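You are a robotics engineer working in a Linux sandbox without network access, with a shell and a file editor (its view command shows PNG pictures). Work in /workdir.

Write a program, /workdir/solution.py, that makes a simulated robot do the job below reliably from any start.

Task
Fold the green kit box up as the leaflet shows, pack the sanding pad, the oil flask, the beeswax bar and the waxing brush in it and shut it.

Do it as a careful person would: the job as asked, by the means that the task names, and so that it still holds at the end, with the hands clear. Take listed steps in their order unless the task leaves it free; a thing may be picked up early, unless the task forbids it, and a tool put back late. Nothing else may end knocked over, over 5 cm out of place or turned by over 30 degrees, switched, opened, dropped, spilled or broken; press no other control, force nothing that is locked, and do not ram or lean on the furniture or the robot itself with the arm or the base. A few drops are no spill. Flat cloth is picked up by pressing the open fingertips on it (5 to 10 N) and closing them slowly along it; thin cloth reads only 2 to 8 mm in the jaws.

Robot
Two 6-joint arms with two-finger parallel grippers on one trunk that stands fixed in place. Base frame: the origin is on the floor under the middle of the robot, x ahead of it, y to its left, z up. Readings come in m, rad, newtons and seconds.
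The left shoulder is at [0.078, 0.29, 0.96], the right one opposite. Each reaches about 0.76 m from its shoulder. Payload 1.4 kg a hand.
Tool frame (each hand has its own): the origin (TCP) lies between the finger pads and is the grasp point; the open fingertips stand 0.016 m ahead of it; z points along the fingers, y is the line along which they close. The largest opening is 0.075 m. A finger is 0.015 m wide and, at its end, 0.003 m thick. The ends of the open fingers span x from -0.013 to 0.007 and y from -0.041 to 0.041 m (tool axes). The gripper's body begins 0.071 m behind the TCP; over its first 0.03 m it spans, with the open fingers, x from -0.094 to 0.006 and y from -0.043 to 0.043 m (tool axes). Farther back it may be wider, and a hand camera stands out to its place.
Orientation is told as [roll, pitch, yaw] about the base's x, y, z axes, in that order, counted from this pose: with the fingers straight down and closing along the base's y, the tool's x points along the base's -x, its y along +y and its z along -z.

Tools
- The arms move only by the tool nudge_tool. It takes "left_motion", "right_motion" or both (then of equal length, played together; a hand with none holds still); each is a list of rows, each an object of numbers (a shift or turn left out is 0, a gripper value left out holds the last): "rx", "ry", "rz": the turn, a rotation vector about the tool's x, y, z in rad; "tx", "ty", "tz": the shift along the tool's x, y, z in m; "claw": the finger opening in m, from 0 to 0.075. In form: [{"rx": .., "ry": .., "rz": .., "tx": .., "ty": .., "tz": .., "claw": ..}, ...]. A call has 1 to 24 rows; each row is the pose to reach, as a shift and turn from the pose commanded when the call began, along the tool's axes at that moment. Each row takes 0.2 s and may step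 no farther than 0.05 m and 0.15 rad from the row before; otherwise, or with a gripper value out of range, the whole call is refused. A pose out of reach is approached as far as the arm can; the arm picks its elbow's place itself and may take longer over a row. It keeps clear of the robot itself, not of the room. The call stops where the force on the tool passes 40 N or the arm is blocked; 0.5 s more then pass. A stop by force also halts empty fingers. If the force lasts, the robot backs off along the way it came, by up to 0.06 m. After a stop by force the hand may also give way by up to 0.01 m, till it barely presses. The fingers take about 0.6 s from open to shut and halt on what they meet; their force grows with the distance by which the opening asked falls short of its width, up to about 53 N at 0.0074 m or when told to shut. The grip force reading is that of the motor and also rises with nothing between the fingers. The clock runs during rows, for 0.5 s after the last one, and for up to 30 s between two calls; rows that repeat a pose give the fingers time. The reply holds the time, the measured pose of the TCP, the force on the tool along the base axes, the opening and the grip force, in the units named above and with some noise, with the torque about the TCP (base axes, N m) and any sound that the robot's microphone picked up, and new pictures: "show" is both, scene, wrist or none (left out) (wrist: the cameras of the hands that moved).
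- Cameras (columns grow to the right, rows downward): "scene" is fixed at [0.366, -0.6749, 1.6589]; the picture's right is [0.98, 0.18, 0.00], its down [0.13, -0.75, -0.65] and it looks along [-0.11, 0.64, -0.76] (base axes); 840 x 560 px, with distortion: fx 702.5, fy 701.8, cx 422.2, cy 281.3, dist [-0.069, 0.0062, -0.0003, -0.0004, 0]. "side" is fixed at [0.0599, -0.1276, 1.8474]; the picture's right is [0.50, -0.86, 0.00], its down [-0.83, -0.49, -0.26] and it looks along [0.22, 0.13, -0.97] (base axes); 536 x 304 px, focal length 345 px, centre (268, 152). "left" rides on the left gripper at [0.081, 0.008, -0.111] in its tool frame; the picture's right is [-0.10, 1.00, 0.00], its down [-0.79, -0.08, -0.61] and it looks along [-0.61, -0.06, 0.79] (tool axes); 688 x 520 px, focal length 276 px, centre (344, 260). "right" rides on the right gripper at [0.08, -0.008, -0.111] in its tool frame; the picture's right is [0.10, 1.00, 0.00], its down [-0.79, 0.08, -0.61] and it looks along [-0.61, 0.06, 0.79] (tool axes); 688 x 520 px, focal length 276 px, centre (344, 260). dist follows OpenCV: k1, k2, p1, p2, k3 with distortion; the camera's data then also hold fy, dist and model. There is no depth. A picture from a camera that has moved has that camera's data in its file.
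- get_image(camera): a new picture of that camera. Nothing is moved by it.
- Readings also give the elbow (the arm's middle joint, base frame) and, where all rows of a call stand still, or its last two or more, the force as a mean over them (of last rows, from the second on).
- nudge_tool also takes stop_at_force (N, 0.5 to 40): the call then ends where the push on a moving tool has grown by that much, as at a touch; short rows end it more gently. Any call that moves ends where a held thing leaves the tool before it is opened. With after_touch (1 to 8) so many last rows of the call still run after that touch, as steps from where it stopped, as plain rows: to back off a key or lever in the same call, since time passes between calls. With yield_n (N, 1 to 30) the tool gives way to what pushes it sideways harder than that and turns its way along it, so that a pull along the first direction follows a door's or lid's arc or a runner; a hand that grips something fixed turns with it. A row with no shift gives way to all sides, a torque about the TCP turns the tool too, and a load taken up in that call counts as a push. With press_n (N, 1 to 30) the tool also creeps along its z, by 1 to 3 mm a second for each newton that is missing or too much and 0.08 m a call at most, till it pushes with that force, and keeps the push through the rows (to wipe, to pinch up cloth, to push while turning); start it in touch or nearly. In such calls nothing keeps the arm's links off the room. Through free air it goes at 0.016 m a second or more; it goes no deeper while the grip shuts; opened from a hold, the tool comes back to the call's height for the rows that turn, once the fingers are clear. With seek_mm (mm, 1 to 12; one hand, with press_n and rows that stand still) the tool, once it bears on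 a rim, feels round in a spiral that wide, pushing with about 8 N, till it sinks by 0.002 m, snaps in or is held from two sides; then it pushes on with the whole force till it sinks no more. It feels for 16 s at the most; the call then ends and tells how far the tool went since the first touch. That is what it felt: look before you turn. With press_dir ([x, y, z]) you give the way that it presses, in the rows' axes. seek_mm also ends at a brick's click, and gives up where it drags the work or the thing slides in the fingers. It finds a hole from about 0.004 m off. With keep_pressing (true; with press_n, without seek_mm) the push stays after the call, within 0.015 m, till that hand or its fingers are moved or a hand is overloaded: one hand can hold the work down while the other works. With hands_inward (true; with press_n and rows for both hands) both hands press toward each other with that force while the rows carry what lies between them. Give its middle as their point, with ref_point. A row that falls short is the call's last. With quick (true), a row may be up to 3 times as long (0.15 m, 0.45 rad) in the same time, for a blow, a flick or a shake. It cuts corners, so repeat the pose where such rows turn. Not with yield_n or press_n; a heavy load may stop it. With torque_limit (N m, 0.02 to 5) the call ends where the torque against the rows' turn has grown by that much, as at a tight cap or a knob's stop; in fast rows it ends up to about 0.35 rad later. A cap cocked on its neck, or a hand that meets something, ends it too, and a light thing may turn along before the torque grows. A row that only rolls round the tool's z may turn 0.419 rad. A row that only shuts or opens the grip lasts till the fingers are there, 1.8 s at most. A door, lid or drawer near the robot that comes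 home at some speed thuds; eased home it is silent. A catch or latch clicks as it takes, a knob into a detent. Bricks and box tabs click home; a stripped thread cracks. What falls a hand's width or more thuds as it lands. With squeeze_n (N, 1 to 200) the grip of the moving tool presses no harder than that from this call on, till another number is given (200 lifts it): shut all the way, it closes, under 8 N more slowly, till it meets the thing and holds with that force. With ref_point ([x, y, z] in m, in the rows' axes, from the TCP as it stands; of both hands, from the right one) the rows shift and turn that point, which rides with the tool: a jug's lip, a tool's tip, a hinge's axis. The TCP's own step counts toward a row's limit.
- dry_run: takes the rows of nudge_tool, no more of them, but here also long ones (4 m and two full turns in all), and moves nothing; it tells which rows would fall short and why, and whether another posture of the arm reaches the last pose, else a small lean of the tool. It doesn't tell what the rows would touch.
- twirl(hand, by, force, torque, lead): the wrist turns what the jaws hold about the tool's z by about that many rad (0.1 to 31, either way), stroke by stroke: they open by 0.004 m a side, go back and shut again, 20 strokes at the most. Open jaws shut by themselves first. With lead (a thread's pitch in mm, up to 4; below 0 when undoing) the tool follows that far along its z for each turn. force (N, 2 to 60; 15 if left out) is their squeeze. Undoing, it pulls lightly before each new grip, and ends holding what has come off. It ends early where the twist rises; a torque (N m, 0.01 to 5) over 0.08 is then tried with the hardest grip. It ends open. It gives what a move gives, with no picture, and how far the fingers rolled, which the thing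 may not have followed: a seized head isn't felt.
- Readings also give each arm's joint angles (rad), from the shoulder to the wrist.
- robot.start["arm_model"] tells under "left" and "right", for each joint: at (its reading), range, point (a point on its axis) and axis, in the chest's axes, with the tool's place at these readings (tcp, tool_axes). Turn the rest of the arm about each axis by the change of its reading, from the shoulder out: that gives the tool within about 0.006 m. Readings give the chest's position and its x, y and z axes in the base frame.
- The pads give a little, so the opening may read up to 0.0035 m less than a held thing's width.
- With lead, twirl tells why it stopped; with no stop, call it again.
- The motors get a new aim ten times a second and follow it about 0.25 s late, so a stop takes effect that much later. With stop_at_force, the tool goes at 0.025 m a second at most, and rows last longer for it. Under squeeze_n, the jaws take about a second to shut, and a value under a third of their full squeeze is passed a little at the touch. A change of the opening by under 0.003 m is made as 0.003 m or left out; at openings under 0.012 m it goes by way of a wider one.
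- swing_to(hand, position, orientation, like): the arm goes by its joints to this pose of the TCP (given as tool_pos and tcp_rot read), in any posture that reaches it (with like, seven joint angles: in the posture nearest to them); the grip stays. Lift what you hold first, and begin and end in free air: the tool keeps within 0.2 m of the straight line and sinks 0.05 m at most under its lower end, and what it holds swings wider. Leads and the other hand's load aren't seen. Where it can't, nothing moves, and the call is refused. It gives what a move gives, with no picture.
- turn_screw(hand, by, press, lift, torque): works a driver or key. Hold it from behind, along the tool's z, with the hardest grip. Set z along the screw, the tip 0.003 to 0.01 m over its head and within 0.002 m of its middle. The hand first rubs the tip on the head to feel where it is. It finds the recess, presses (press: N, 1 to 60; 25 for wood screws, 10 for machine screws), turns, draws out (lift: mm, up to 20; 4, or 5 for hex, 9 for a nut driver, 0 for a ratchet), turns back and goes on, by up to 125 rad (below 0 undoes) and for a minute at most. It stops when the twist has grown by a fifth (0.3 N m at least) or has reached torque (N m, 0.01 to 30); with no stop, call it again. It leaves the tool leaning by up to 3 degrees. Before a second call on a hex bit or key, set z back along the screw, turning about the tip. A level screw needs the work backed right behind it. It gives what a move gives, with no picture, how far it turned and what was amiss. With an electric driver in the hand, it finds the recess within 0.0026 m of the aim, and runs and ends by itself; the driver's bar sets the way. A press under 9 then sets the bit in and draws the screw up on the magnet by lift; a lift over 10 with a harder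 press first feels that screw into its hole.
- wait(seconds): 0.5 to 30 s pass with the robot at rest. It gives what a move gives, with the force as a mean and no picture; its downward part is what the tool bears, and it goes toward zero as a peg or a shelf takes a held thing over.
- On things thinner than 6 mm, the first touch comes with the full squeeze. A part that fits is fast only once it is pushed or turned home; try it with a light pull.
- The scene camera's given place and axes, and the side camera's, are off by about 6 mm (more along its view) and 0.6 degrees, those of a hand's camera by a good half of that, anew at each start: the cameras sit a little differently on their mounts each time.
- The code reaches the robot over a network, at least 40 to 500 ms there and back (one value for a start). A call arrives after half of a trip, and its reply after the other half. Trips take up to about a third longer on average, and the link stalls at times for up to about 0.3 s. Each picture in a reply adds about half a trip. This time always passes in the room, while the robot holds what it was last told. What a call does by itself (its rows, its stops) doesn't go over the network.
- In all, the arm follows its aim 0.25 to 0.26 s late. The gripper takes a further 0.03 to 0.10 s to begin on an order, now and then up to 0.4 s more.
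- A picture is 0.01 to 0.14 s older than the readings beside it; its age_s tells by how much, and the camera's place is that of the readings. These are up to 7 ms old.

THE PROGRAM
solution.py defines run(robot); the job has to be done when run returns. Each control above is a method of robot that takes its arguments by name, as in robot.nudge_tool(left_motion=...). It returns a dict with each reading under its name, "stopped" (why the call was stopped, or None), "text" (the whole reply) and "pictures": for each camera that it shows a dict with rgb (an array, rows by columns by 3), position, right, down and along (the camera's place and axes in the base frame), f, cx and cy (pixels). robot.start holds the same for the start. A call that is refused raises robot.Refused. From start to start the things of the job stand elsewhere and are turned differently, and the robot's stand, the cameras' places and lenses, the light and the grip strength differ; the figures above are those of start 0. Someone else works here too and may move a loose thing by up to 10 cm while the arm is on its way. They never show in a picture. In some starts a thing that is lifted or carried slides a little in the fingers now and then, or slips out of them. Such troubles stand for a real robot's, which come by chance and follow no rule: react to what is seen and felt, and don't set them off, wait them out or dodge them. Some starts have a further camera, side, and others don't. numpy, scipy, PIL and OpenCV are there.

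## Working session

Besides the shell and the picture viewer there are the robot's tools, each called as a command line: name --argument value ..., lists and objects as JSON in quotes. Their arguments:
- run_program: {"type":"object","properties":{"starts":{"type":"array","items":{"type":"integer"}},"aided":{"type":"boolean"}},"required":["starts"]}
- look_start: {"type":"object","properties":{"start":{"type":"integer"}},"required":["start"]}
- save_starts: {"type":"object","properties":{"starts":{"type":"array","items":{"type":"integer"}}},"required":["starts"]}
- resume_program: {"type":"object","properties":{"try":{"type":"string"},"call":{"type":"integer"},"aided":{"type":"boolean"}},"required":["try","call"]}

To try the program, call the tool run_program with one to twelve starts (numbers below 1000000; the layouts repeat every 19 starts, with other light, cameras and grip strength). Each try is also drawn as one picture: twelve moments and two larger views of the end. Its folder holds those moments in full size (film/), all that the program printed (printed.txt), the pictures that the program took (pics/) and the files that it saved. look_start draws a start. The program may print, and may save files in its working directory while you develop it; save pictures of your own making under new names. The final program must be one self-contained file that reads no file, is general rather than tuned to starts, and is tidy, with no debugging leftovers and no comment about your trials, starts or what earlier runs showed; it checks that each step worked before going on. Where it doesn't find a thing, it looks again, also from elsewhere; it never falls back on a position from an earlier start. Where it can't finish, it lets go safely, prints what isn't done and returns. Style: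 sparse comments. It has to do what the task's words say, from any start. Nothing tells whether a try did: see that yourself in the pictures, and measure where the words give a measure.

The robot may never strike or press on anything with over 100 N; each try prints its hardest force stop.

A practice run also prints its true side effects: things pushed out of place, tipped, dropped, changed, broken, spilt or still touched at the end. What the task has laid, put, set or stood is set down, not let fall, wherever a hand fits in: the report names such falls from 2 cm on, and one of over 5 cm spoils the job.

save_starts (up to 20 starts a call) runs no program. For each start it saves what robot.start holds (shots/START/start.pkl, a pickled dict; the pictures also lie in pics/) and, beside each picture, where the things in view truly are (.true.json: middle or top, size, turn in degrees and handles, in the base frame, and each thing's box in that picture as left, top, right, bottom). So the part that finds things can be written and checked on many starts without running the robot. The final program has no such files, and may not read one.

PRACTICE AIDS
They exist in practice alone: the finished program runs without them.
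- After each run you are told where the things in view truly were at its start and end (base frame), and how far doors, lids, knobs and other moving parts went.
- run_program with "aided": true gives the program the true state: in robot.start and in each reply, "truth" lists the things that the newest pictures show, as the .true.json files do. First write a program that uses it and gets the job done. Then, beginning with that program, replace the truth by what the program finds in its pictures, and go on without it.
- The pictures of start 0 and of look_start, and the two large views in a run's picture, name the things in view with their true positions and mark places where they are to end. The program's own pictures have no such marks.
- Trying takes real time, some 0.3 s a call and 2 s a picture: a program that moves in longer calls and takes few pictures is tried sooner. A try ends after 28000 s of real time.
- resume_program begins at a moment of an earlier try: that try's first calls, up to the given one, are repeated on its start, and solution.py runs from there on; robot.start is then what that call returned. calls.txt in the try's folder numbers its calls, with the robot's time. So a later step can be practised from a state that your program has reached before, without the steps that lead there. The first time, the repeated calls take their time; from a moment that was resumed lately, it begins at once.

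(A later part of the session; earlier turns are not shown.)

```bash
cd /workdir; cat src/dev.py; cat src/shut.py; cat tmp/ed.py
```

```text
import pickle, base64, zlib, time
np.set_printoptions(precision=1, suppress=True, linewidth=170)
LOG = None
def say(*a): print(*a, file=LOG, flush=True) if LOG else print(*a)
def short(n): return ''.join(w[0] for w in n.split()) if ' ' in n else n[:2]
EDGE = {(372, 185): .165}
class Spy:
    def __init__(self, robot, g): self.robot, self.g, self.start, self.Refused = robot, g, robot.start, robot.Refused; self.cmd = {h: g.arms[h].cmd for h in HANDS}
    def get_image(self, **k): r = self.robot.get_image(**k); self.g.seen(r); return r
    def wait(self, **k): r = self.robot.wait(**k); self.g.seen(r); return r
    def swing_to(self, **k):
        r = self.robot.swing_to(**k); self.g.seen(r); h = k['hand']; say('  SWING', h, r['stopped'])
        self.cmd[h] = read_pose({h + '_tool_pos': k['position'], h + '_tcp_rot': k['orientation']}, h); return r
    def nudge_tool(self, **k):
        rows = {h: [(self.cmd[h] @ frame(expm([w['r' + c] for c in 'xyz']), [w['t' + c] for c in 'xyz']), w.get('claw')) for w in k[h + '_motion']] for h in HANDS if h + '_motion' in k}
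        r = self.robot.nudge_tool(**k); self.g.seen(r)
        for h in rows: self.cmd[h] = read_pose(r, h) if r['stopped'] else rows[h][-1][0]
        self.g.record.append(dict(call=self.g.calls, rows=rows, opt={a: b for a, b in k.items() if 'motion' not in a}, reply={a: b for a, b in r.items() if a != 'pictures'}))
        if r['stopped']:
            self.cmd = {h: read_pose(r, h) for h in HANDS}
            say('  STOPPED', r['stopped'])
            for h in rows: say('  STOP call', self.g.calls, h, 'rows', len(rows[h]), 'q', deg(ik(h, read_pose(r, h))[0]), 'last', deg(ik(h, rows[h][-1][0])[0]))
        return r
def dump(g):
    d = {k: v for k, v in g.__dict__.items() if k not in ('robot', 'reply', 'arms', 'sight', 'holding', 'log', 'record')}
    s = g.holding
    d.update(arm_dicts={h: dict(a.__dict__) for h, a in g.arms.items()}, sight_dict={k: v for k, v in g.sight.__dict__.items() if k not in ('arms', 'known', 'last', 'lenses')}, hold_state=s and (s.T, s.claw, s.push, s.point))
    return pickle.dumps(d)
def restore(g, data):
    g.__dict__.update(pickle.loads(data))
    g.arms = {h: Arm.__new__(Arm) for h in HANDS}; g.sight = Sight.__new__(Sight)
    g.sight.__dict__.update(g.__dict__.pop('sight_dict'), arms=g.arms, known=(None, None), lenses={h: Lens(h, dict(f=276, cx=344, cy=260, rgb=np.zeros((520, 688), bool))) for h in HANDS})
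    for k, v in dict(items={}, wanted=None, carrying=None, worker='right', span=None).items(): g.__dict__.setdefault(k, v)
    for h, d in g.__dict__.pop('arm_dicts').items(): g.arms[h].__dict__.update(d, x=g.sight.x[Sight.PARTS[h]])
    s = g.__dict__.pop('hold_state'); g.holding = s and Step(*s)
    return g
class DevRig(Rig):
    parts = 1; verbose = True; blind = False; help = True; tries = 0; dice = np.random.default_rng(0)
    def __init__(self, robot, state=None):
        self.calls = 0; self.true = dict.fromkeys(PANELS, 0.0); self.things = {}; self.log = []
        if state: restore(self, zlib.decompress(base64.b64decode(state))); self.sounds = []; self.reply = robot.start
        else: Rig.__init__(self, robot)
        self.record = []; self.robot = Spy(robot, self)
        self.calls -= 1; self.seen(robot.start)
    def mark(self, name):
        open(f'ck_{name}_{self.calls}.txt', 'w').write(base64.b64encode(zlib.compress(dump(self))).decode())
        say('MARK', name, self.calls, 't', self.time, self.status())
        if name in ('packed', 'shut') and 'green kit box' in self.things: say('ITEMS', *[(k.split()[1], (apply(inv(self.true_pose()), t['centre']) * 1000).round()) for k, t in self.things.items() if k in ITEMS])
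    def seen(self, r):
        self.calls += 1; self.time = r.get('time', getattr(self, 'time', 0))
        if 'click' in r['text'] or 'thud' in r['text']: say('  SOUND', [l for l in r['text'].split('\n') if 'click' in l or 'thud' in l])
        for x in r.get('truth') or []:
            if 'now' in x: self.true[x['name'][14:].replace('lid wing', 'wing').replace('lid flap', 'flap')] = x['now']
            else: self.things[x['name']] = x
        t = {x['name'][14:]: x for x in r.get('truth') or []}
        if 'back wall' not in t and not self.sight.tipped and 'centre' in t.get('lid flap', {}):
            b = rad(np.arange(0, 92, 0.5)); l, f = rad(self.true['lid']), rad(self.true['flap']); B = self.true_pose(); c = apply(inv(B), t['lid flap']['centre'])
            z = 0.0015 + .053 * np.sin(b) + .1378 * np.sin(b + l) + .0222 * np.sin(b + l + f); y = -.0741 - .053 * np.cos(b) - .1378 * np.cos(b + l) - .0222 * np.cos(b + l + f)
            self.true['back wall'] = deg(b[np.argmin((z - c[2]) ** 2 + (y - c[1]) ** 2)])
    def true_pose(self):
        b = self.things['green kit box']
        return frame(turn(EZ, b['yaw'] + 180), (*b['centre'][:2], TABLE))
    def peek(self):
        self.sight.expect({k: v for k, v in self.true.items() if k != 'base'}, 1.0)
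        if self.blind: B = self.true_pose(); self.sight.x[56:59] = B[0, 3], B[1, 3], np.arctan2(B[1, 0], B[0, 0])
    def status(self):
        if 'green kit box' not in self.things: return ''
        b = self.things['green kit box']
        return ' '.join(f'{short(k)}={v:.0f}' for k, v in self.true.items() if abs(v) > 1.5) + f" | {b['centre'][0]:.3f} {b['centre'][1]:.3f} {b['yaw']:.0f}" + (f" tilt {b['tilt']}" if b['tilt'] else '')
    def belief(self):
        b = self.box
        return ' '.join(f'{short(k)}={v:.0f}' for k, v in b.angles.items() if abs(v) > 1.5) + f" | {b.pose[0, 3]:.3f} {b.pose[1, 3]:.3f} {deg(wrap(self.sight.x[58] + np.pi)):.0f}"
    def trace(self, h, s):
        if self.verbose:
            a = self.arms[h]; B = self.box.pose[:3, :3]
            want = ' '.join(f'{short(k)}:{v:.0f}' for k, v in s.box.angles.items() if abs(v - self.box.angles[k]) > 2) if s.box else ''
            say(f'   {self.calls} {h[0]} {want} err', (apply(a.pose, s.point) - apply(s.T, s.point)) @ B * 1000, 'load', a.load(a.spring - a.q) @ B, f'w {a.width * 1000:.0f}/{-1 if s.claw is None else s.claw * 1000:.0f} g {a.grip:.0f}', self.status())
    def held_state(self):
        if self.holder:
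            a = self.arms[self.holder]; say('   holder', self.holder, 'tip err', (apply(a.pose, self.holding.point) - apply(self.holding.T, self.holding.point)) * 1000, 'load', a.load(a.spring - a.q), 'F', a.force)
    def planned(self, hand, what, option, cost, steps_of):
        tight = {}; reach = 0; self.held_state()
        for s in steps_of(option):
            c, q = self.reach_cost(hand, s.T); reach = max(reach, c); self.room_cost(hand, s, q, self.spheres(other(hand)))
            for k, v in self.tight.items(): tight[k] = min(v, tight.get(k, 1))
        say(f'{hand[0]} {what}', str(option).replace('np.float64', ''), f'cost {cost:.1f} reach {reach:.1f}', {k: round(v * 1000) for k, v in tight.items() if v < 0})
    def pictures(self, *cams):
        out = Rig.pictures(self, *cams)
        for i, p in enumerate(out): self.log.append(dict(cam=p.camera, call=self.calls - len(out) + 1 + i, state=zlib.compress(dump(self))))
        return out
    def look(self, *cams):
        tips = {h: apply(inv(self.box.pose), tip_of(self.arms[h].pose)) for h in cams if h in HANDS}
        f = max(self.sight.fit(picture) for picture in self.pictures(*cams))
        say(f'  {self.calls} look', *cams, f'{f:.2f}', *[(apply(inv(self.box.pose), tip_of(self.arms[h].pose)) - t) * 1000 for h, t in tips.items()], self.errors())
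        return f > 0.6
    def errors(self):
        if 'green kit box' not in self.things: return ''
        B = self.true_pose(); b = self.box
        return ('' if self.sight.tipped else f'pose {(b.pose[:2, 3] - B[:2, 3]) * 1000} {deg(wrap(self.sight.x[58] - np.arctan2(B[1, 0], B[0, 0]))):.1f} ') + ' '.join(f'{short(k)}:{b.angles[k]:.0f}/{v:.0f}' for k, v in self.true.items() if abs(v - b.angles[k]) > 3.5)
    def checked(self, choices, margin, views):
        b = self.box
        bad = [n for c in choices for n in c[0] if abs(sum(self.true[k] - b.angles[k] for k in c[0])) > 8]
        say('=>', self.calls, self.status(), f'|| m {margin:.0f} v{views}', self.errors(), 'BADEST' if bad else '')
        if bad and self.help: self.sight.expect({n: self.true[n] for n in bad}, 3)
    def spotted(self, found, hand):
        out = []
        for k, F in found.items():
            t = self.things.get(k)
            if t and 'green kit box' in self.things:
                D = inv(frame(turn(EZ, t['yaw']), t['centre'])) @ self.true_pose() @ inv(self.box.pose) @ F
                out.append(f"{k.split()[1]} {(D[:2, 3] * 1000).round()} {(deg(np.arctan2(D[1, 0], D[0, 0])) + 90) % (360 if 'flask' in k else 180) - 90:.0f}" + (f" tilt {t['tilt']}" if t.get('tilt') else ''))
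        say(f'  {self.calls} see', hand[0], *out)
    def travel(self, h, T, claw=None):
        Rig.travel(self, h, T, claw)
        if self.travel_cost > 12: say(f'  TRAVEL {h} cost {self.travel_cost:.0f}')
    def snap(self, *cams): self.pictures(*cams)
def run(robot):
    global LOG
    LOG = open('log.txt', 'w')
    g = DevRig(robot, STATE)
    try: play(g)
    except Trouble as e: say('TROUBLE', e); print('TROUBLE', e)
    except Exception:
        import traceback; say('CRASH', traceback.format_exc())
    finally:
        say('END', g.calls, g.time, g.status())
        pickle.dump(g.log, open('log.pkl', 'wb')); pickle.dump((g.record, {h: a.__dict__ for h, a in g.arms.items()}), open('record.pkl', 'wb'))
STATE = None


# ---------------------------------------------------------------- shutting
SHUT = {'back wall': 90, 'lid': 91, 'flap': 87}


def shut_lid(rig, holds, span=0.07, pin=0.01):
    """One hand pushes the lid over and holds it ajar on both fingertips, the other tucks the flap in."""
    wall, lid, kept = (rig.box.angles[name] for name in ('back wall', 'lid', 'flap'))
    rest = wall + lid

    def state(total, flap=kept):
        upright = min(wall + total - rest, np.interp(total, (140, 160), (90, 87)))
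        return rig.box.folded({'back wall': upright, 'lid': total - upright, 'flap': flap})

    def push(option, total, back=0.0, more=0.0):
        along, tilt, lean, roll, low, last = option
        now = state(total)
        R = hand_axes(now.crease('back wall'), min(-last, max(total - 180, np.interp(total, (60, 110), (-tilt, -low)))), lean, roll)
        side = np.sign(-R[:, 1] @ now.crease('back wall')[:3, 0])
        overlap = np.interp(total, (45, 95), (0.02, PANELS['lid'].length - span - pin))
        T, (out, _) = against(now, 'lid', R, along, overlap, side, back, flank=total < 65)
        claw = np.interp(total, (60, 100), (0, span))
        inward = now.frames['lid'][:3, 2]
        pinning = np.interp(total - 180 + low, (0, 10), (0, 9))
        turning = max(0.0, resistance('lid', total, rest) - pinning * pin) / (out + PANELS['back wall'].length * (total < 90)) + more
        point = (0.002, side * claw / 2 * (turning - pinning) / (turning + pinning + 1e-9), TIP_Z)
        return Step(T @ frame(p=(0, -side * claw / 2, 0)), claw, turning * inward + pinning * unit(inward - EZ), point, now)

    def tuck(option, total, flap, back=0.0):
        along, tilt, lean, roll = option
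        now = state(total, flap)
        T, _ = against(now, 'flap', hand_axes(now.crease('front wall'), -tilt, lean, roll), along, 0.014, back=back, flank=False)
        return Step(T, 0.0, now.frames['flap'][:3, 2] * resistance('flap', flap, kept) / 0.03, box=now)

    def lower(*totals, more=0.0):
        rig.send({hand: [push(option, total, more=more) for total in totals]})
        rig.trace(hand, push(option, totals[-1]))
        rig.sight.expect({name: state(totals[-1]).angles[name] for name in ('back wall', 'lid')}, 4)

    options = [((along / 0.03) ** 2 + ((tilt - 50) / 15) ** 2 + (lean / 25) ** 2 + ((45 - low) / 8) ** 2 + last / 10, (along, tilt, lean, roll, low, last))
               for along, tilt, lean, roll, low, last in product((0, 0.025, -0.025), (50, 40), (0, 15, -15, 30, -30), (0, 180), (45, 38), (0, 10, 20))]
    hand, option = assign(rig, 'shut the lid', options, lambda o: [push(o, rest, 0.01)] + [push(o, a) for a in (45, 65, 90, 120, 145, 165, 180) if a > rest], holds)
    helper, way = other(hand), rig.box.crease('front wall')[:3, 0]
    options = [((along / 0.025) ** 2 + ((tilt - 35) / 20) ** 2 + (lean / 30) ** 2 + (roll % 90 != 0) * 0.3 + rig.tries * rig.dice.random(), (along, tilt, lean, roll))
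               for along, tilt, lean, roll in product((0, 0.02, -0.02), (45, 35, 25, 15, 5), (0, 15, -15, 30, -30, 42, -42), range(0, 360, 45))]
    grip, cost = rig.choose(helper, options, lambda o: [tuck(o, 155, kept, 0.012), tuck(o, 160, 100)], rig.swept(hand, [push(option, a) for a in (155, 165)]), 400)
    if grip is None:
        raise Trouble('no way to tuck the flap in')
    say(f'{helper[0]} tuck', grip, f'cost {cost:.1f}')

    approach(rig, hand, lambda: push(option, rest, 0.012).T, push(option, rest).claw)
    marks = [rest] + [a for a in (55, 80, 100, 120, 133) if a > rest + 6] + [145]
    for a, b in zip(marks, marks[1:]):
        lower(*np.linspace(a, b, int(abs(b - a) / 5) + 2)[1:])
        rig.arms[hand].make_up(0.5, 2)
    let_go(rig)
    rig.travel(helper, shifted(tuck(grip, 155, kept, 0.012).T, 0.04 * way), 0.0)
    lower(148, 151, 153, 155)
    rig.sight.loosen(0.006)
    rig.look('scene', helper)
    ajar = rig.box.angles['back wall'] + rig.box.angles['lid'] - 155
    rig.follow(helper, [tuck(grip, 155 + ajar, kept, back) for back in (0.012, 0.004, 0.0)], limit=3)
    for total, flap in zip((155, 155, 155, 156, 158, 161, 164), (kept + 12, 78, 88, 97, 101, 100, 99)):
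        tucking = tuck(grip, total + ajar * (total < 157), flap)
        rig.send({helper: [tucking], hand: [push(option, total, more=2 * (total > 157))]})
        rig.trace(helper, tucking)
        rig.arms[helper].make_up(0.6, 4)
    rig.ease(helper, [Step(shifted(tucking.T, d * (way + 0.5 * EZ))) for d in (0, 0.005, 0.015, 0.03, 0.05)])
    lower(168, 172, 176, 180, more=4)
    last = push(option, 182, more=10)
    rig.ease(hand, [last])
    rig.trace(hand, last)
    rig.send({hand: [Step(last.T, None, part * last.push, last.point) for part in (0.6, 0.3, 0)] + [Step(shifted(last.T, z * EZ)) for z in (0.01, 0.03, 0.06)]})
    rig.sight.expect(SHUT, 4)
    rig.worker = helper
    rig.clear()
def sub(f,a,b,n=1):
    f='/workdir/'+f; s=open(f).read(); assert a in s,(f,a); open(f,'w').write(s.replace(a,b) if n==0 else s.replace(a,b,n))
def cut(f,a,b,new):
    f='/workdir/'+f; s=open(f).read(); i=s.index(a); j=s.index(b,i) if b else len(s); open(f,'w').write(s[:i]+new+s[j:])
```

```bash
cd /workdir; mkdir -p old/ctx12; cp src/*.py old/ctx12/; ls -d */ | head -20; ls runs 2>/dev/null | tail -3; cat sum.sh tr.sh; for f in $(ls -d */044_start* 2>/dev/null); do grep -h STOPPED $f/log.txt; done | cut -c1-200 | sed 's/[0-9.]\+/N/g' | sort | uniq -c; cat src/pack.py
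```

```text
__pycache__/
old/
pics/
runs/
shots/
src/
start0/
tmp/
044_start3
044_start5
044_start7
#!/bin/bash
# overview of a run without the traces
for d in /workdir/runs/$1*; do echo "== $(basename $d)"; grep -v "^   [0-9]\|holder\|STOP call\|^  [0-9]* look" $d/log.txt | sed -E 's/fw=(89|9.) wt=8. iw=9. //g; s/[lr]s=(89|9.) //g; s/[lr]fe=(89|90) //g; s/[lr]be=8[6-9] //g; s/ \| 0\.[0-9]+ 0\.[0-9]+ -?[0-9]+//; s/pose \[[^]]*\] -?[0-9.]+//; s/\(.(base|lid|wall top)., /(/; s/ reach 0\.[0-9]//; s/ \{\}//; s/; the commanded.*//; s/, /,/g' | cut -c1-${2:-140} | awk '/^=>/{printf " %s", $0; next} {printf "\n%s", $0}' ; echo; done
#!/bin/bash
# tr.sh RUN from to : the traces of some calls
awk -v a=$2 -v b=$3 '{n=$1+0; if($1=="=>")n=$2; if(n>0)c=n; if(c>=a&&c<=b)print}' /workdir/runs/$1/log.txt | sed -E 's/fw=(89|9.) wt=8. iw=9. //g; s/[lr]be=(8[6-9]|90) //g; s/ \| 0\.[0-9]+ 0\.[0-9]+ -?[0-9]+//; s/ +/ /g; s/\[ /[/g' | cut -c1-${4:-150}
      1   STOPPED stopped in row N (left hand): the arm was blocked (hand on something outside); the commanded pose is now the measured one
      1   STOPPED stopped in row N (left hand): the arm was blocked; the commanded pose is now the measured one
      7   STOPPED stopped in row N (left hand): the force on the tool passed its limit at N N (the readings are from after the stop); the commanded pose is now the measured one
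     13   STOPPED stopped in row N (left hand): the held thing left the tool; the commanded pose is now the measured one
      5   STOPPED stopped in row N (right hand): the arm was blocked (hand on something outside); the commanded pose is now the measured one
      1   STOPPED stopped in row N (right hand): the arm was blocked; the commanded pose is now the measured one
      2   STOPPED stopped in row N (right hand): the force on the tool passed its limit at N N (the readings are from after the stop); the commanded pose is now the measured one
      1   STOPPED stopped in row N (right hand): the held thing left the tool; the commanded pose is now the measured one


# ---------------------------------------------------------------- packing
ROOM = np.array([(-0.085, -0.072), (0.085, 0.06)])  # of the tray's floor, clear of where the wings and the flap come down
BERTHS = [(x, y) for y in (0.023, -0.031) for x in (0.041, -0.041)]
SQUEEZE = 20


def corners(name, F):
    return apply(F, list(product(*zip(ITEMS[name].low, ITEMS[name].high))))


def is_packed(rig, name, margin=0.0):
    p = apply(inv(rig.box.pose), corners(name, rig.items[name]))[:, :2]
    return (p > ROOM[0] + margin).all() and (p < ROOM[1] - margin).all()


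def filling(name, F):
    """The item as spheres."""
    item = ITEMS[name]
    pts = list(product(np.linspace(-1, 1, 5) * (item.high[0] - 0.008), np.linspace(-1, 1, 3) * (item.high[1] - 0.008), [0.01]))
    return np.c_[apply(F, pts), np.full(len(pts), 0.009)]


def berths(rig, name):
    """Free places in the tray, each with a dislike: those of two rows of two, else any other, else on top of the rest."""
    floor = rig.box.pose @ frame(p=CARD * EZ)
    rows = [(-20 * y, floor @ frame(p=(x, y, 0))) for x, y in BERTHS]
    others = [(2.0, floor @ frame(turn(EZ, yaw), (x, y, 0))) for x, y, yaw in product(np.linspace(-0.06, 0.06, 7), np.linspace(-0.045, 0.035, 6), (0, 90))]
    for places in (rows, others):
        places = [(dislike, F) for dislike, F in places if rig.item_gaps(filling(name, F)).min() > 0.002
                  and (np.abs(apply(inv(floor), corners(name, F))[:, :2] - ROOM.mean(0)) < np.diff(ROOM, axis=0) / 2 - 0.004).all()]
        if places:
            return places[:8]
    return [(0.0, F @ frame(p=ITEMS[under].height * EZ)) for under, F in rig.items.items() if under != name and is_packed(rig, under)]


def way_stations(rig, name):
    """Free places on the table."""
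    wall, places = rig.leaflet[0, 3], []
    for x, y in product(np.arange(wall - DEPTH + 0.06, wall - 0.05, 0.04), np.arange(rig.span[0], rig.span[1] - 0.04, 0.04)):
        column = np.array([(x, y, TABLE + z, 0.04) for z in np.arange(0.01, 0.15, 0.03)])
        if min(rig.box.gaps(column).min(), rig.item_gaps(column).min()) > 0.015:
            places += [frame(turn(EZ, yaw), (x, y, TABLE)) for yaw in range(0, 180, 45)]
    return places


def grip_pose(name, grip):
    """The hand's pose in the item's frame, and the item's width between the jaws."""
    item, (yaw, pitch, roll) = ITEMS[name], grip
    width, middle = (item.width, item.middle) if yaw % 180 == 0 else (item.length, 0.0)
    T = at_point(turn(EZ, yaw) @ DOWN @ turn(EY, pitch) @ turn(EX, roll), (middle, 0, 0.01), (-0.001, 0, 0.008))
    return shifted(T, EZ * (0.004 - apply(T, finger_points(width + 0.008, 0))[:, 2].min())), width


def taking(name, F, grip, lift=0.0, room=0.022):
    T, width = grip_pose(name, grip)
    return Step(shifted(F @ T, lift * EZ), min(OPEN, width + room), exempt=0.012)


def leaving(name, hand, grip, place, lift=0.0):
    """Where the reach asks for it, the hand leans toward its arm, and the item comes down on an edge."""
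    G, flip, lean = place
    own, width = grip_pose(name, grip)
    F = frame(turn(unit(np.cross(EZ, BASES[hand] - G[:3, 3])), lean) @ G[:3, :3] @ turn(EZ, flip), G[:3, 3])
    lowest = min(corners(name, F)[:, 2].min(), apply(F @ own, finger_points(width + 0.008, 0))[:, 2].min() - 0.002)
    return Step(shifted(F @ own, (G[2, 3] - lowest + lift) * EZ), min(OPEN, width + 0.01), exempt=0.012)


def plan_carry(rig, name):
    """The hand, its grip and the place that gets the item into the tray, or else to where it can be taken there from."""
    item, F = ITEMS[name], rig.items[name]
    rivals = {hand: rig.swept(other(hand), [Step(home_pose(other(hand)))]) for hand in HANDS}
    across = [((pitch / 25) ** 2 + (roll / 7) ** 2 + rig.tries * rig.dice.random(), (yaw, pitch, roll))
              for yaw, pitch, roll in product((0, 180), (0, 12, -12, 22, -22, 30, -30, -40), (0, 10, -10))]
    lengthwise = [(dislike + 10, (yaw + 90, pitch, roll)) for dislike, (yaw, pitch, roll) in across if roll == 0 and item.length < 0.069]

    def setting(places):
        options = [(dislike + (lean / 13) ** 2, (G, flip, lean)) for dislike, G in places for flip in (0, 180) for lean in (0, 13, 25)]
        return cache(lambda hand, grip: rig.choose(hand, options, lambda place: [leaving(name, hand, grip, place, lift) for lift in (0, 0.03)], rivals[hand], 30))

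    def best(F, grips, set_down, ceiling):
        plan = None
        for hand, (dislike, grip) in product(HANDS[::-1], sorted(grips)):
            cost = dislike + rig.cost(hand, [taking(name, F, grip)], rivals[hand], ceiling - dislike)
            if cost < ceiling and cost + set_down(hand, grip)[1] < ceiling and set_down(hand, grip)[0]:
                ceiling, plan = cost + set_down(hand, grip)[1], (hand, grip, set_down(hand, grip)[0])
        return ceiling, plan

    into_tray = setting(berths(rig, name))
    cost, plan = best(F, across, into_tray, 50)
    if cost > 14:
        level = [option for option in across if option[1][2] == 0]
        stations = [(best(G, level, into_tray, cost - 8), G) for G in way_stations(rig, name)]
        stations = [(onward, G) for (onward, found), G in stations if found]
        cost, plan = min((cost, plan), best(F, across + lengthwise, setting(stations), cost + 20 * (plan is None)), key=lambda pair: (pair[1] is None, pair[0]))
    if plan is None:
        raise Setback(f'no way to carry the {name}')
    say(f'{plan[0][0]} carry {name}', plan[1], (apply(inv(rig.box.pose), plan[2][0][:3, 3])[:2] * 1000).round(), plan[2][1:], f'cost {cost:.1f}')
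    return plan


def pick_up(rig, name, hand, grip):
    arm, planned = rig.arms[hand], rig.items[name]
    rig.park(other(hand))
    above = taking(name, planned, grip, 0.04)
    rig.travel(hand, above.T, above.claw)
    for lift in (0.022, None):
        F = see_items(rig, hand, [name]).get(name)
        if F is None:
            raise Setback(f'the {name} is not where it was')
        F = F @ frame(turn(EZ, 180 * (F[:3, 0] @ planned[:3, 0] < 0 and not ITEMS[name].middle)))
        if np.linalg.norm(F[:3, 3] - planned[:3, 3]) > 0.025 or F[:3, 0] @ planned[:3, 0] < 0.95:
            raise Setback(f'the {name} has moved')
        if lift:
            rig.follow(hand, [taking(name, F, grip, lift)] * 2, limit=3)
    rig.follow(hand, [taking(name, F, grip, lift) for lift in (0.012, 0.003, 0)], limit=2)
    rig.trace(hand, taking(name, F, grip))
    if (tip_of(arm.pose) - tip_of(arm.goal))[2] > 0.008:
        raise Setback(f'a finger has come down on the {name}')
    rig.send({hand: [Step(arm.goal, 0.0)]}, rest=1, squeeze_n=SQUEEZE)
    say('  grip', round(arm.width * 1000), arm.grip)
    if arm.width < 0.008:
        raise Setback(f'the jaws missed the {name}')
    rig.carrying = hand, apply(inv(arm.goal), filling(name, F)[1::3, :3])


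def set_down(rig, name, hand, grip, place):
    arm = rig.arms[hand]
    rig.ease(hand, [Step(rig.raised(hand, arm.goal, height)) for height in (0.015, 0.03, 0.05)], rows=3)
    home = inv(rig.box.pose) @ place[0]
    rig.travel(hand, rig.raised(hand, leaving(name, hand, grip, place).T, 0.085))
    rig.sight.loosen(0.002)
    if not rig.look(hand) and not rig.look('scene', 'side'):
        find_box(rig, rig.pictures('scene', 'side', hand))
    if np.abs(home[:2, 3]).max() < 0.07:
        place = rig.box.pose @ home, *place[1:]
    rig.follow(hand, [Step(leaving(name, hand, grip, place, lift).T) for lift in (0.06, 0.035, 0.015, 0.004, 0)], limit=3)
    rig.trace(hand, leaving(name, hand, grip, place))
    if arm.width < 0.008:
        raise Setback(f'the {name} has slipped out')
    if (tip_of(arm.pose) - tip_of(arm.goal))[2] > 0.02:
        raise Setback(f'the {name} does not go down')
    rig.carrying, rig.items[name] = None, place[0] @ frame(turn(EZ, place[1]))
    rig.send({hand: [Step(arm.goal, arm.width + 0.012)]}, rest=2, squeeze_n=200)
    rig.ease(hand, [Step(rig.raised(hand, arm.goal, height)) for height in (0.012, 0.03, 0.05, 0.07)], rows=4)


def carry(rig, name):
    rig.wanted = name
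    hand, grip, place = plan_carry(rig, name)
    rig.worker = hand
    pick_up(rig, name, hand, grip)
    for goal in (place, place, (rig.items[name], 0, 0), (rig.items[name], 0, 0)):
        try:
            return set_down(rig, name, hand, grip, goal)
        except Setback as why:
            if not rig.carrying or rig.arms[hand].width < 0.008:
                raise
            say('SETBACK', why)
    raise Trouble(f'could not set the {name} down')


def pack(rig):
    let_go(rig)
    failures, unsure = dict.fromkeys(ITEMS, 0), list(ITEMS)
    for _ in range(24):
        name = None
        try:
            find_items(rig, unsure)
            loose = [name for name in ITEMS if not is_packed(rig, name)]
            if not loose and len(unsure) == len(ITEMS):
                return
            if loose:
                name = min(loose, key=lambda name: (failures[name], -rig.items[name][1, 3]))
                rig.tries, unsure = failures[name], [name]
                carry(rig, name)
            if len(loose) <= 1:
                unsure = list(ITEMS)
        except Setback as why:
            say('SETBACK', why)
            if name:
                failures[name] += 1
            rig.rise(rig.worker)
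        rig.wanted = None
    raise Trouble('could not pack the ' + ', the '.join(name for name in ITEMS if not is_packed(rig, name)))
```

```bash
cd /workdir; grep -h SOUND runs/044*/log.txt runs/043*/log.txt | sort | uniq -c | cut -c1-200; sed -n '/^class Sight/,$p' src/eye.py
```

```text
      5   SOUND ['heard: click, click']
      1   SOUND ['heard: thud, thud']
class Sight:
    """One running estimate of both arms' calibration, the fixed cameras' mounts, and the box's pose and folds."""
    PARTS = {'left': slice(0, 22), 'right': slice(22, 44), 'scene': slice(44, 50), 'side': slice(50, 56)}
    BOX = 56
    tipped = False

    def __init__(self, arms, pictures):
        self.arms = arms
        self.mounts = {name: cam_pose(data) for name, data in pictures.items() if name not in HANDS}
        self.lenses = {hand: Lens(hand, pictures[hand]) for hand in HANDS}
        self.x = np.r_[PRIOR_MEAN, PRIOR_MEAN, np.zeros(12 + 2 + len(NAMES))]
        self.cov = np.diag(np.r_[PRIOR_SD, PRIOR_SD, ([0.008] * 3 + [0.006, 0.006, 0.012]) * 2, 0.02, 0.02, 0.06, np.full(len(NAMES) - 1, 0.1)] ** 2)
        self.known = None, None
        for hand in HANDS:
            arms[hand].x = self.x[self.PARTS[hand]]

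    @property
    def box(self):
        key = np.r_[self.x[self.BOX:], self.tipped]
        if not np.array_equal(self.known[0], key):
            self.known = key, box_at(key[:-1], self.tipped)
        return self.known[1]

    def expect(self, angles, doubt=3.0):
        for name, angle in angles.items():
            i = self.BOX + 2 + NAMES.index(name)
            self.x[i], self.cov[i], self.cov[:, i] = angle, 0, 0
            self.cov[i, i] = doubt ** 2

    def doubt(self, names, by):
        i = [self.BOX + 2 + NAMES.index(name) for name in names]
        self.cov[i, i] += by ** 2

    def loosen(self, shift):
        self.cov[self.BOX:self.BOX + 3, self.BOX:self.BOX + 3] += np.diag([1, 1, 50]) * shift ** 2

    def drift(self, hand):
        """A new posture brings errors of its own."""
        i = self.PARTS[hand].start + np.arange(10, 16)
        self.cov[i, i] += np.repeat([0.0006, 0.0005], 3) ** 2

    def camera(self, name, x=None):
        x = (self.x if x is None else x)[self.PARTS[name]]
        if name not in HANDS:
            return self.mounts[name] @ twist(x)
        arm = self.arms[name]
        return arm.true_pose(arm.q, arm.lag, x) @ arm.camera_mount(x)

    def slopes(self, name, measure):
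        base = measure(self.x)
        out = np.zeros((len(base), len(self.x)))
        for i in np.arange(len(self.x))[self.PARTS[name]]:
            out[:, i] = (measure(self.x + 1e-5 * (np.arange(len(self.x)) == i)) - base) / 1e-5
        return out

    def prepare(self, name, data):
        picture, C = Picture(name, data), self.camera(name)
        for hand, arm in self.arms.items():
            spheres = arm_spheres(hand, arm.pose, arm.width, arm.q)
            picture.hide(C, spheres[SETBACK < 0.1] if hand == name else spheres, 0.005 if hand == name else 0.015)
        picture.greenness = np.clip(2 * picture.green / GREEN - 1, -1, 1) * picture.clear
        picture.shake = 0.4 + 0.4 * np.linalg.norm(self.arms[name].strain) if name in HANDS else 0.05
        return picture

    def see_fingers(self, picture):
        arm = self.arms[picture.camera]
        for side in (1, -1) if arm.width > 0.03 else (0,) if arm.width < 0.001 else ():
            def pixel(x):
                return picture.project(arm.camera_mount(x[self.PARTS[arm.hand]]), [APEX + [0, side * (arm.width / 2 + APEX_Y), 0]])[0]
            uv = fingertip(picture, pixel(self.x))
            if uv is not None:
                H, miss = self.slopes(arm.hand, pixel), uv - pixel(self.x)
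                weight = np.linalg.inv(H @ self.cov @ H.T + np.eye(2))
                if miss @ weight @ miss < 14:
                    self.x += self.cov @ H.T @ weight @ miss
                    self.cov -= self.cov @ H.T @ weight @ H @ self.cov

    def fit(self, picture, panels=None, commit=True):
        """Lays the box's edges onto the picture; where most of them are found there, the estimate takes that up."""
        C0 = self.camera(picture.camera)

        def offset(x):
            D = inv(C0) @ self.camera(picture.camera, x)
            return np.r_[logm(D[:3, :3]), D[:3, 3]]
        H = np.vstack([self.slopes(picture.camera, offset), np.eye(len(self.x))[self.BOX:]])
        prior = H @ self.cov @ H.T
        prior[:6, :6] += np.diag(np.repeat([0.004, 0.001], 3) * picture.shake) ** 2
        z, info = np.zeros(len(H)), np.linalg.inv(prior)
        for scale in 3 * 0.62 ** np.arange(8):
            C, box = C0 @ twist(z), box_at(self.x[self.BOX:] + z[6:], self.tipped)
            pts, uv, across, owner = visible_edges(picture, C, box, panels)
            if len(pts) < 15:
                return 0.0
            J = edge_slopes(picture, C, box, pts, across, owner, self.tipped)
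            reach = np.clip(scale * np.sqrt(((J @ prior) * J).sum(1)), 3, 60)
            miss = find_edges(picture, uv, across, reach)
            ok = np.isfinite(miss)
            noise = 1.0 + 0.0005 * picture.focal[0] / ((pts[ok] - C[:3, 3]) @ C[:3, 2])
            goal = miss[ok] + J[ok] @ z
            for width in (0.6, 0.3, 0.2):
                weight = 1 / (noise ** 2 + (0.3 * reach[ok]) ** 2) / (1 + ((goal - J[ok] @ z) / (width * reach[ok] + 0.5 * noise)) ** 2) ** 2
                cov = np.linalg.inv(info + (J[ok].T * weight) @ J[ok])
                z = cov @ (J[ok].T * weight) @ goal
        found = (np.abs(goal - J[ok] @ z) < noise).sum() / len(pts)
        picture.view = inv(box_at(self.x[self.BOX:] + z[6:], self.tipped).pose) @ C0 @ twist(z)
        if found > 0.6 and commit:
            gain = self.cov @ H.T @ info
            self.x += gain @ z
            self.cov -= gain @ (prior - cov) @ gain.T
            self.cov = (self.cov + self.cov.T) / 2
        return found

    def aligned(self, pictures, names):
        """The pictures in which the box is found by the panels that these folds don't move."""
        still = [name for name in NAMES if not set(names) & set(lineage(name))]
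        return [picture for picture in pictures if self.fit(picture, still, commit=False) > 0.6]

    def decide(self, pictures, guesses, judge):
        """Takes up the guess at some folds that the pictures bear out best, and tells by how much it beats any that is unlike it."""
        box = self.box
        angles = np.array([list(guess.values()) for guess in guesses])
        scores = np.array([sum(judge(picture, box.folded(guess)) for picture in pictures) for guess in guesses])
        best = np.argmax(scores - np.minimum(2, np.abs(angles - [box.angles[name] for name in guesses[0]]).sum(1) / 15))
        self.expect(guesses[best], 2.5)
        return scores[best] - scores[np.abs((angles - angles[best]).sum(1)) > 10].max()

    def locate(self, pictures):
        """Searches the whole table for the box, folded as it is thought to be."""
        cell, pad = 0.005, 70
        xs, ys = np.arange(-pad, 110 + pad) * cell + 0.15, np.arange(-pad, 170 + pad) * cell - 0.3
        box = self.box.moved(np.eye(4))
        pts = np.vstack([apply(box.frames[name], [(x, y, 0) for x in np.arange(p.low[0] + 0.004, p.high[0], 0.02) for y in np.arange(p.low[1] + 0.004, p.high[1], 0.02)
                                                 if within(p.outline, (x, y))]) for name, p in PANELS.items()])
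        level = np.round(pts[:, 2] / 0.015).astype(int)
        layers = {}
        for k in set(level):
            grid = np.stack(np.meshgrid(xs, ys, [TABLE + CARD + 0.015 * k], indexing='ij'), -1).reshape(-1, 3)
            votes = [sample(np.clip(picture.green / GREEN - 1, -1, 0.5) * picture.clear, picture.project(C, grid)) * (0.4 if picture.camera in HANDS else 1)
                     for picture, C in pictures]
            layers[k] = sum(votes).reshape(len(xs), len(ys))
        best = (-np.inf,)
        for yaw in rad(np.arange(0, 360, 3)):
            cells = np.round(pts @ expm(EZ * yaw).T / cell).astype(int) + pad
            score = sum(layers[k][i:i + 110, j:j + 170] for k, (i, j, _) in zip(level, cells))
            i, j = np.unravel_index(score.argmax(), score.shape)
            best = max(best, (score[i, j], xs[pad + i], ys[pad + j], yaw))
        self.x[self.BOX:self.BOX + 3] = best[1:]
        self.loosen(0.012)


APEX, APEX_Y = np.array([0.004, 0, TIP_Z]), 0.0024
```

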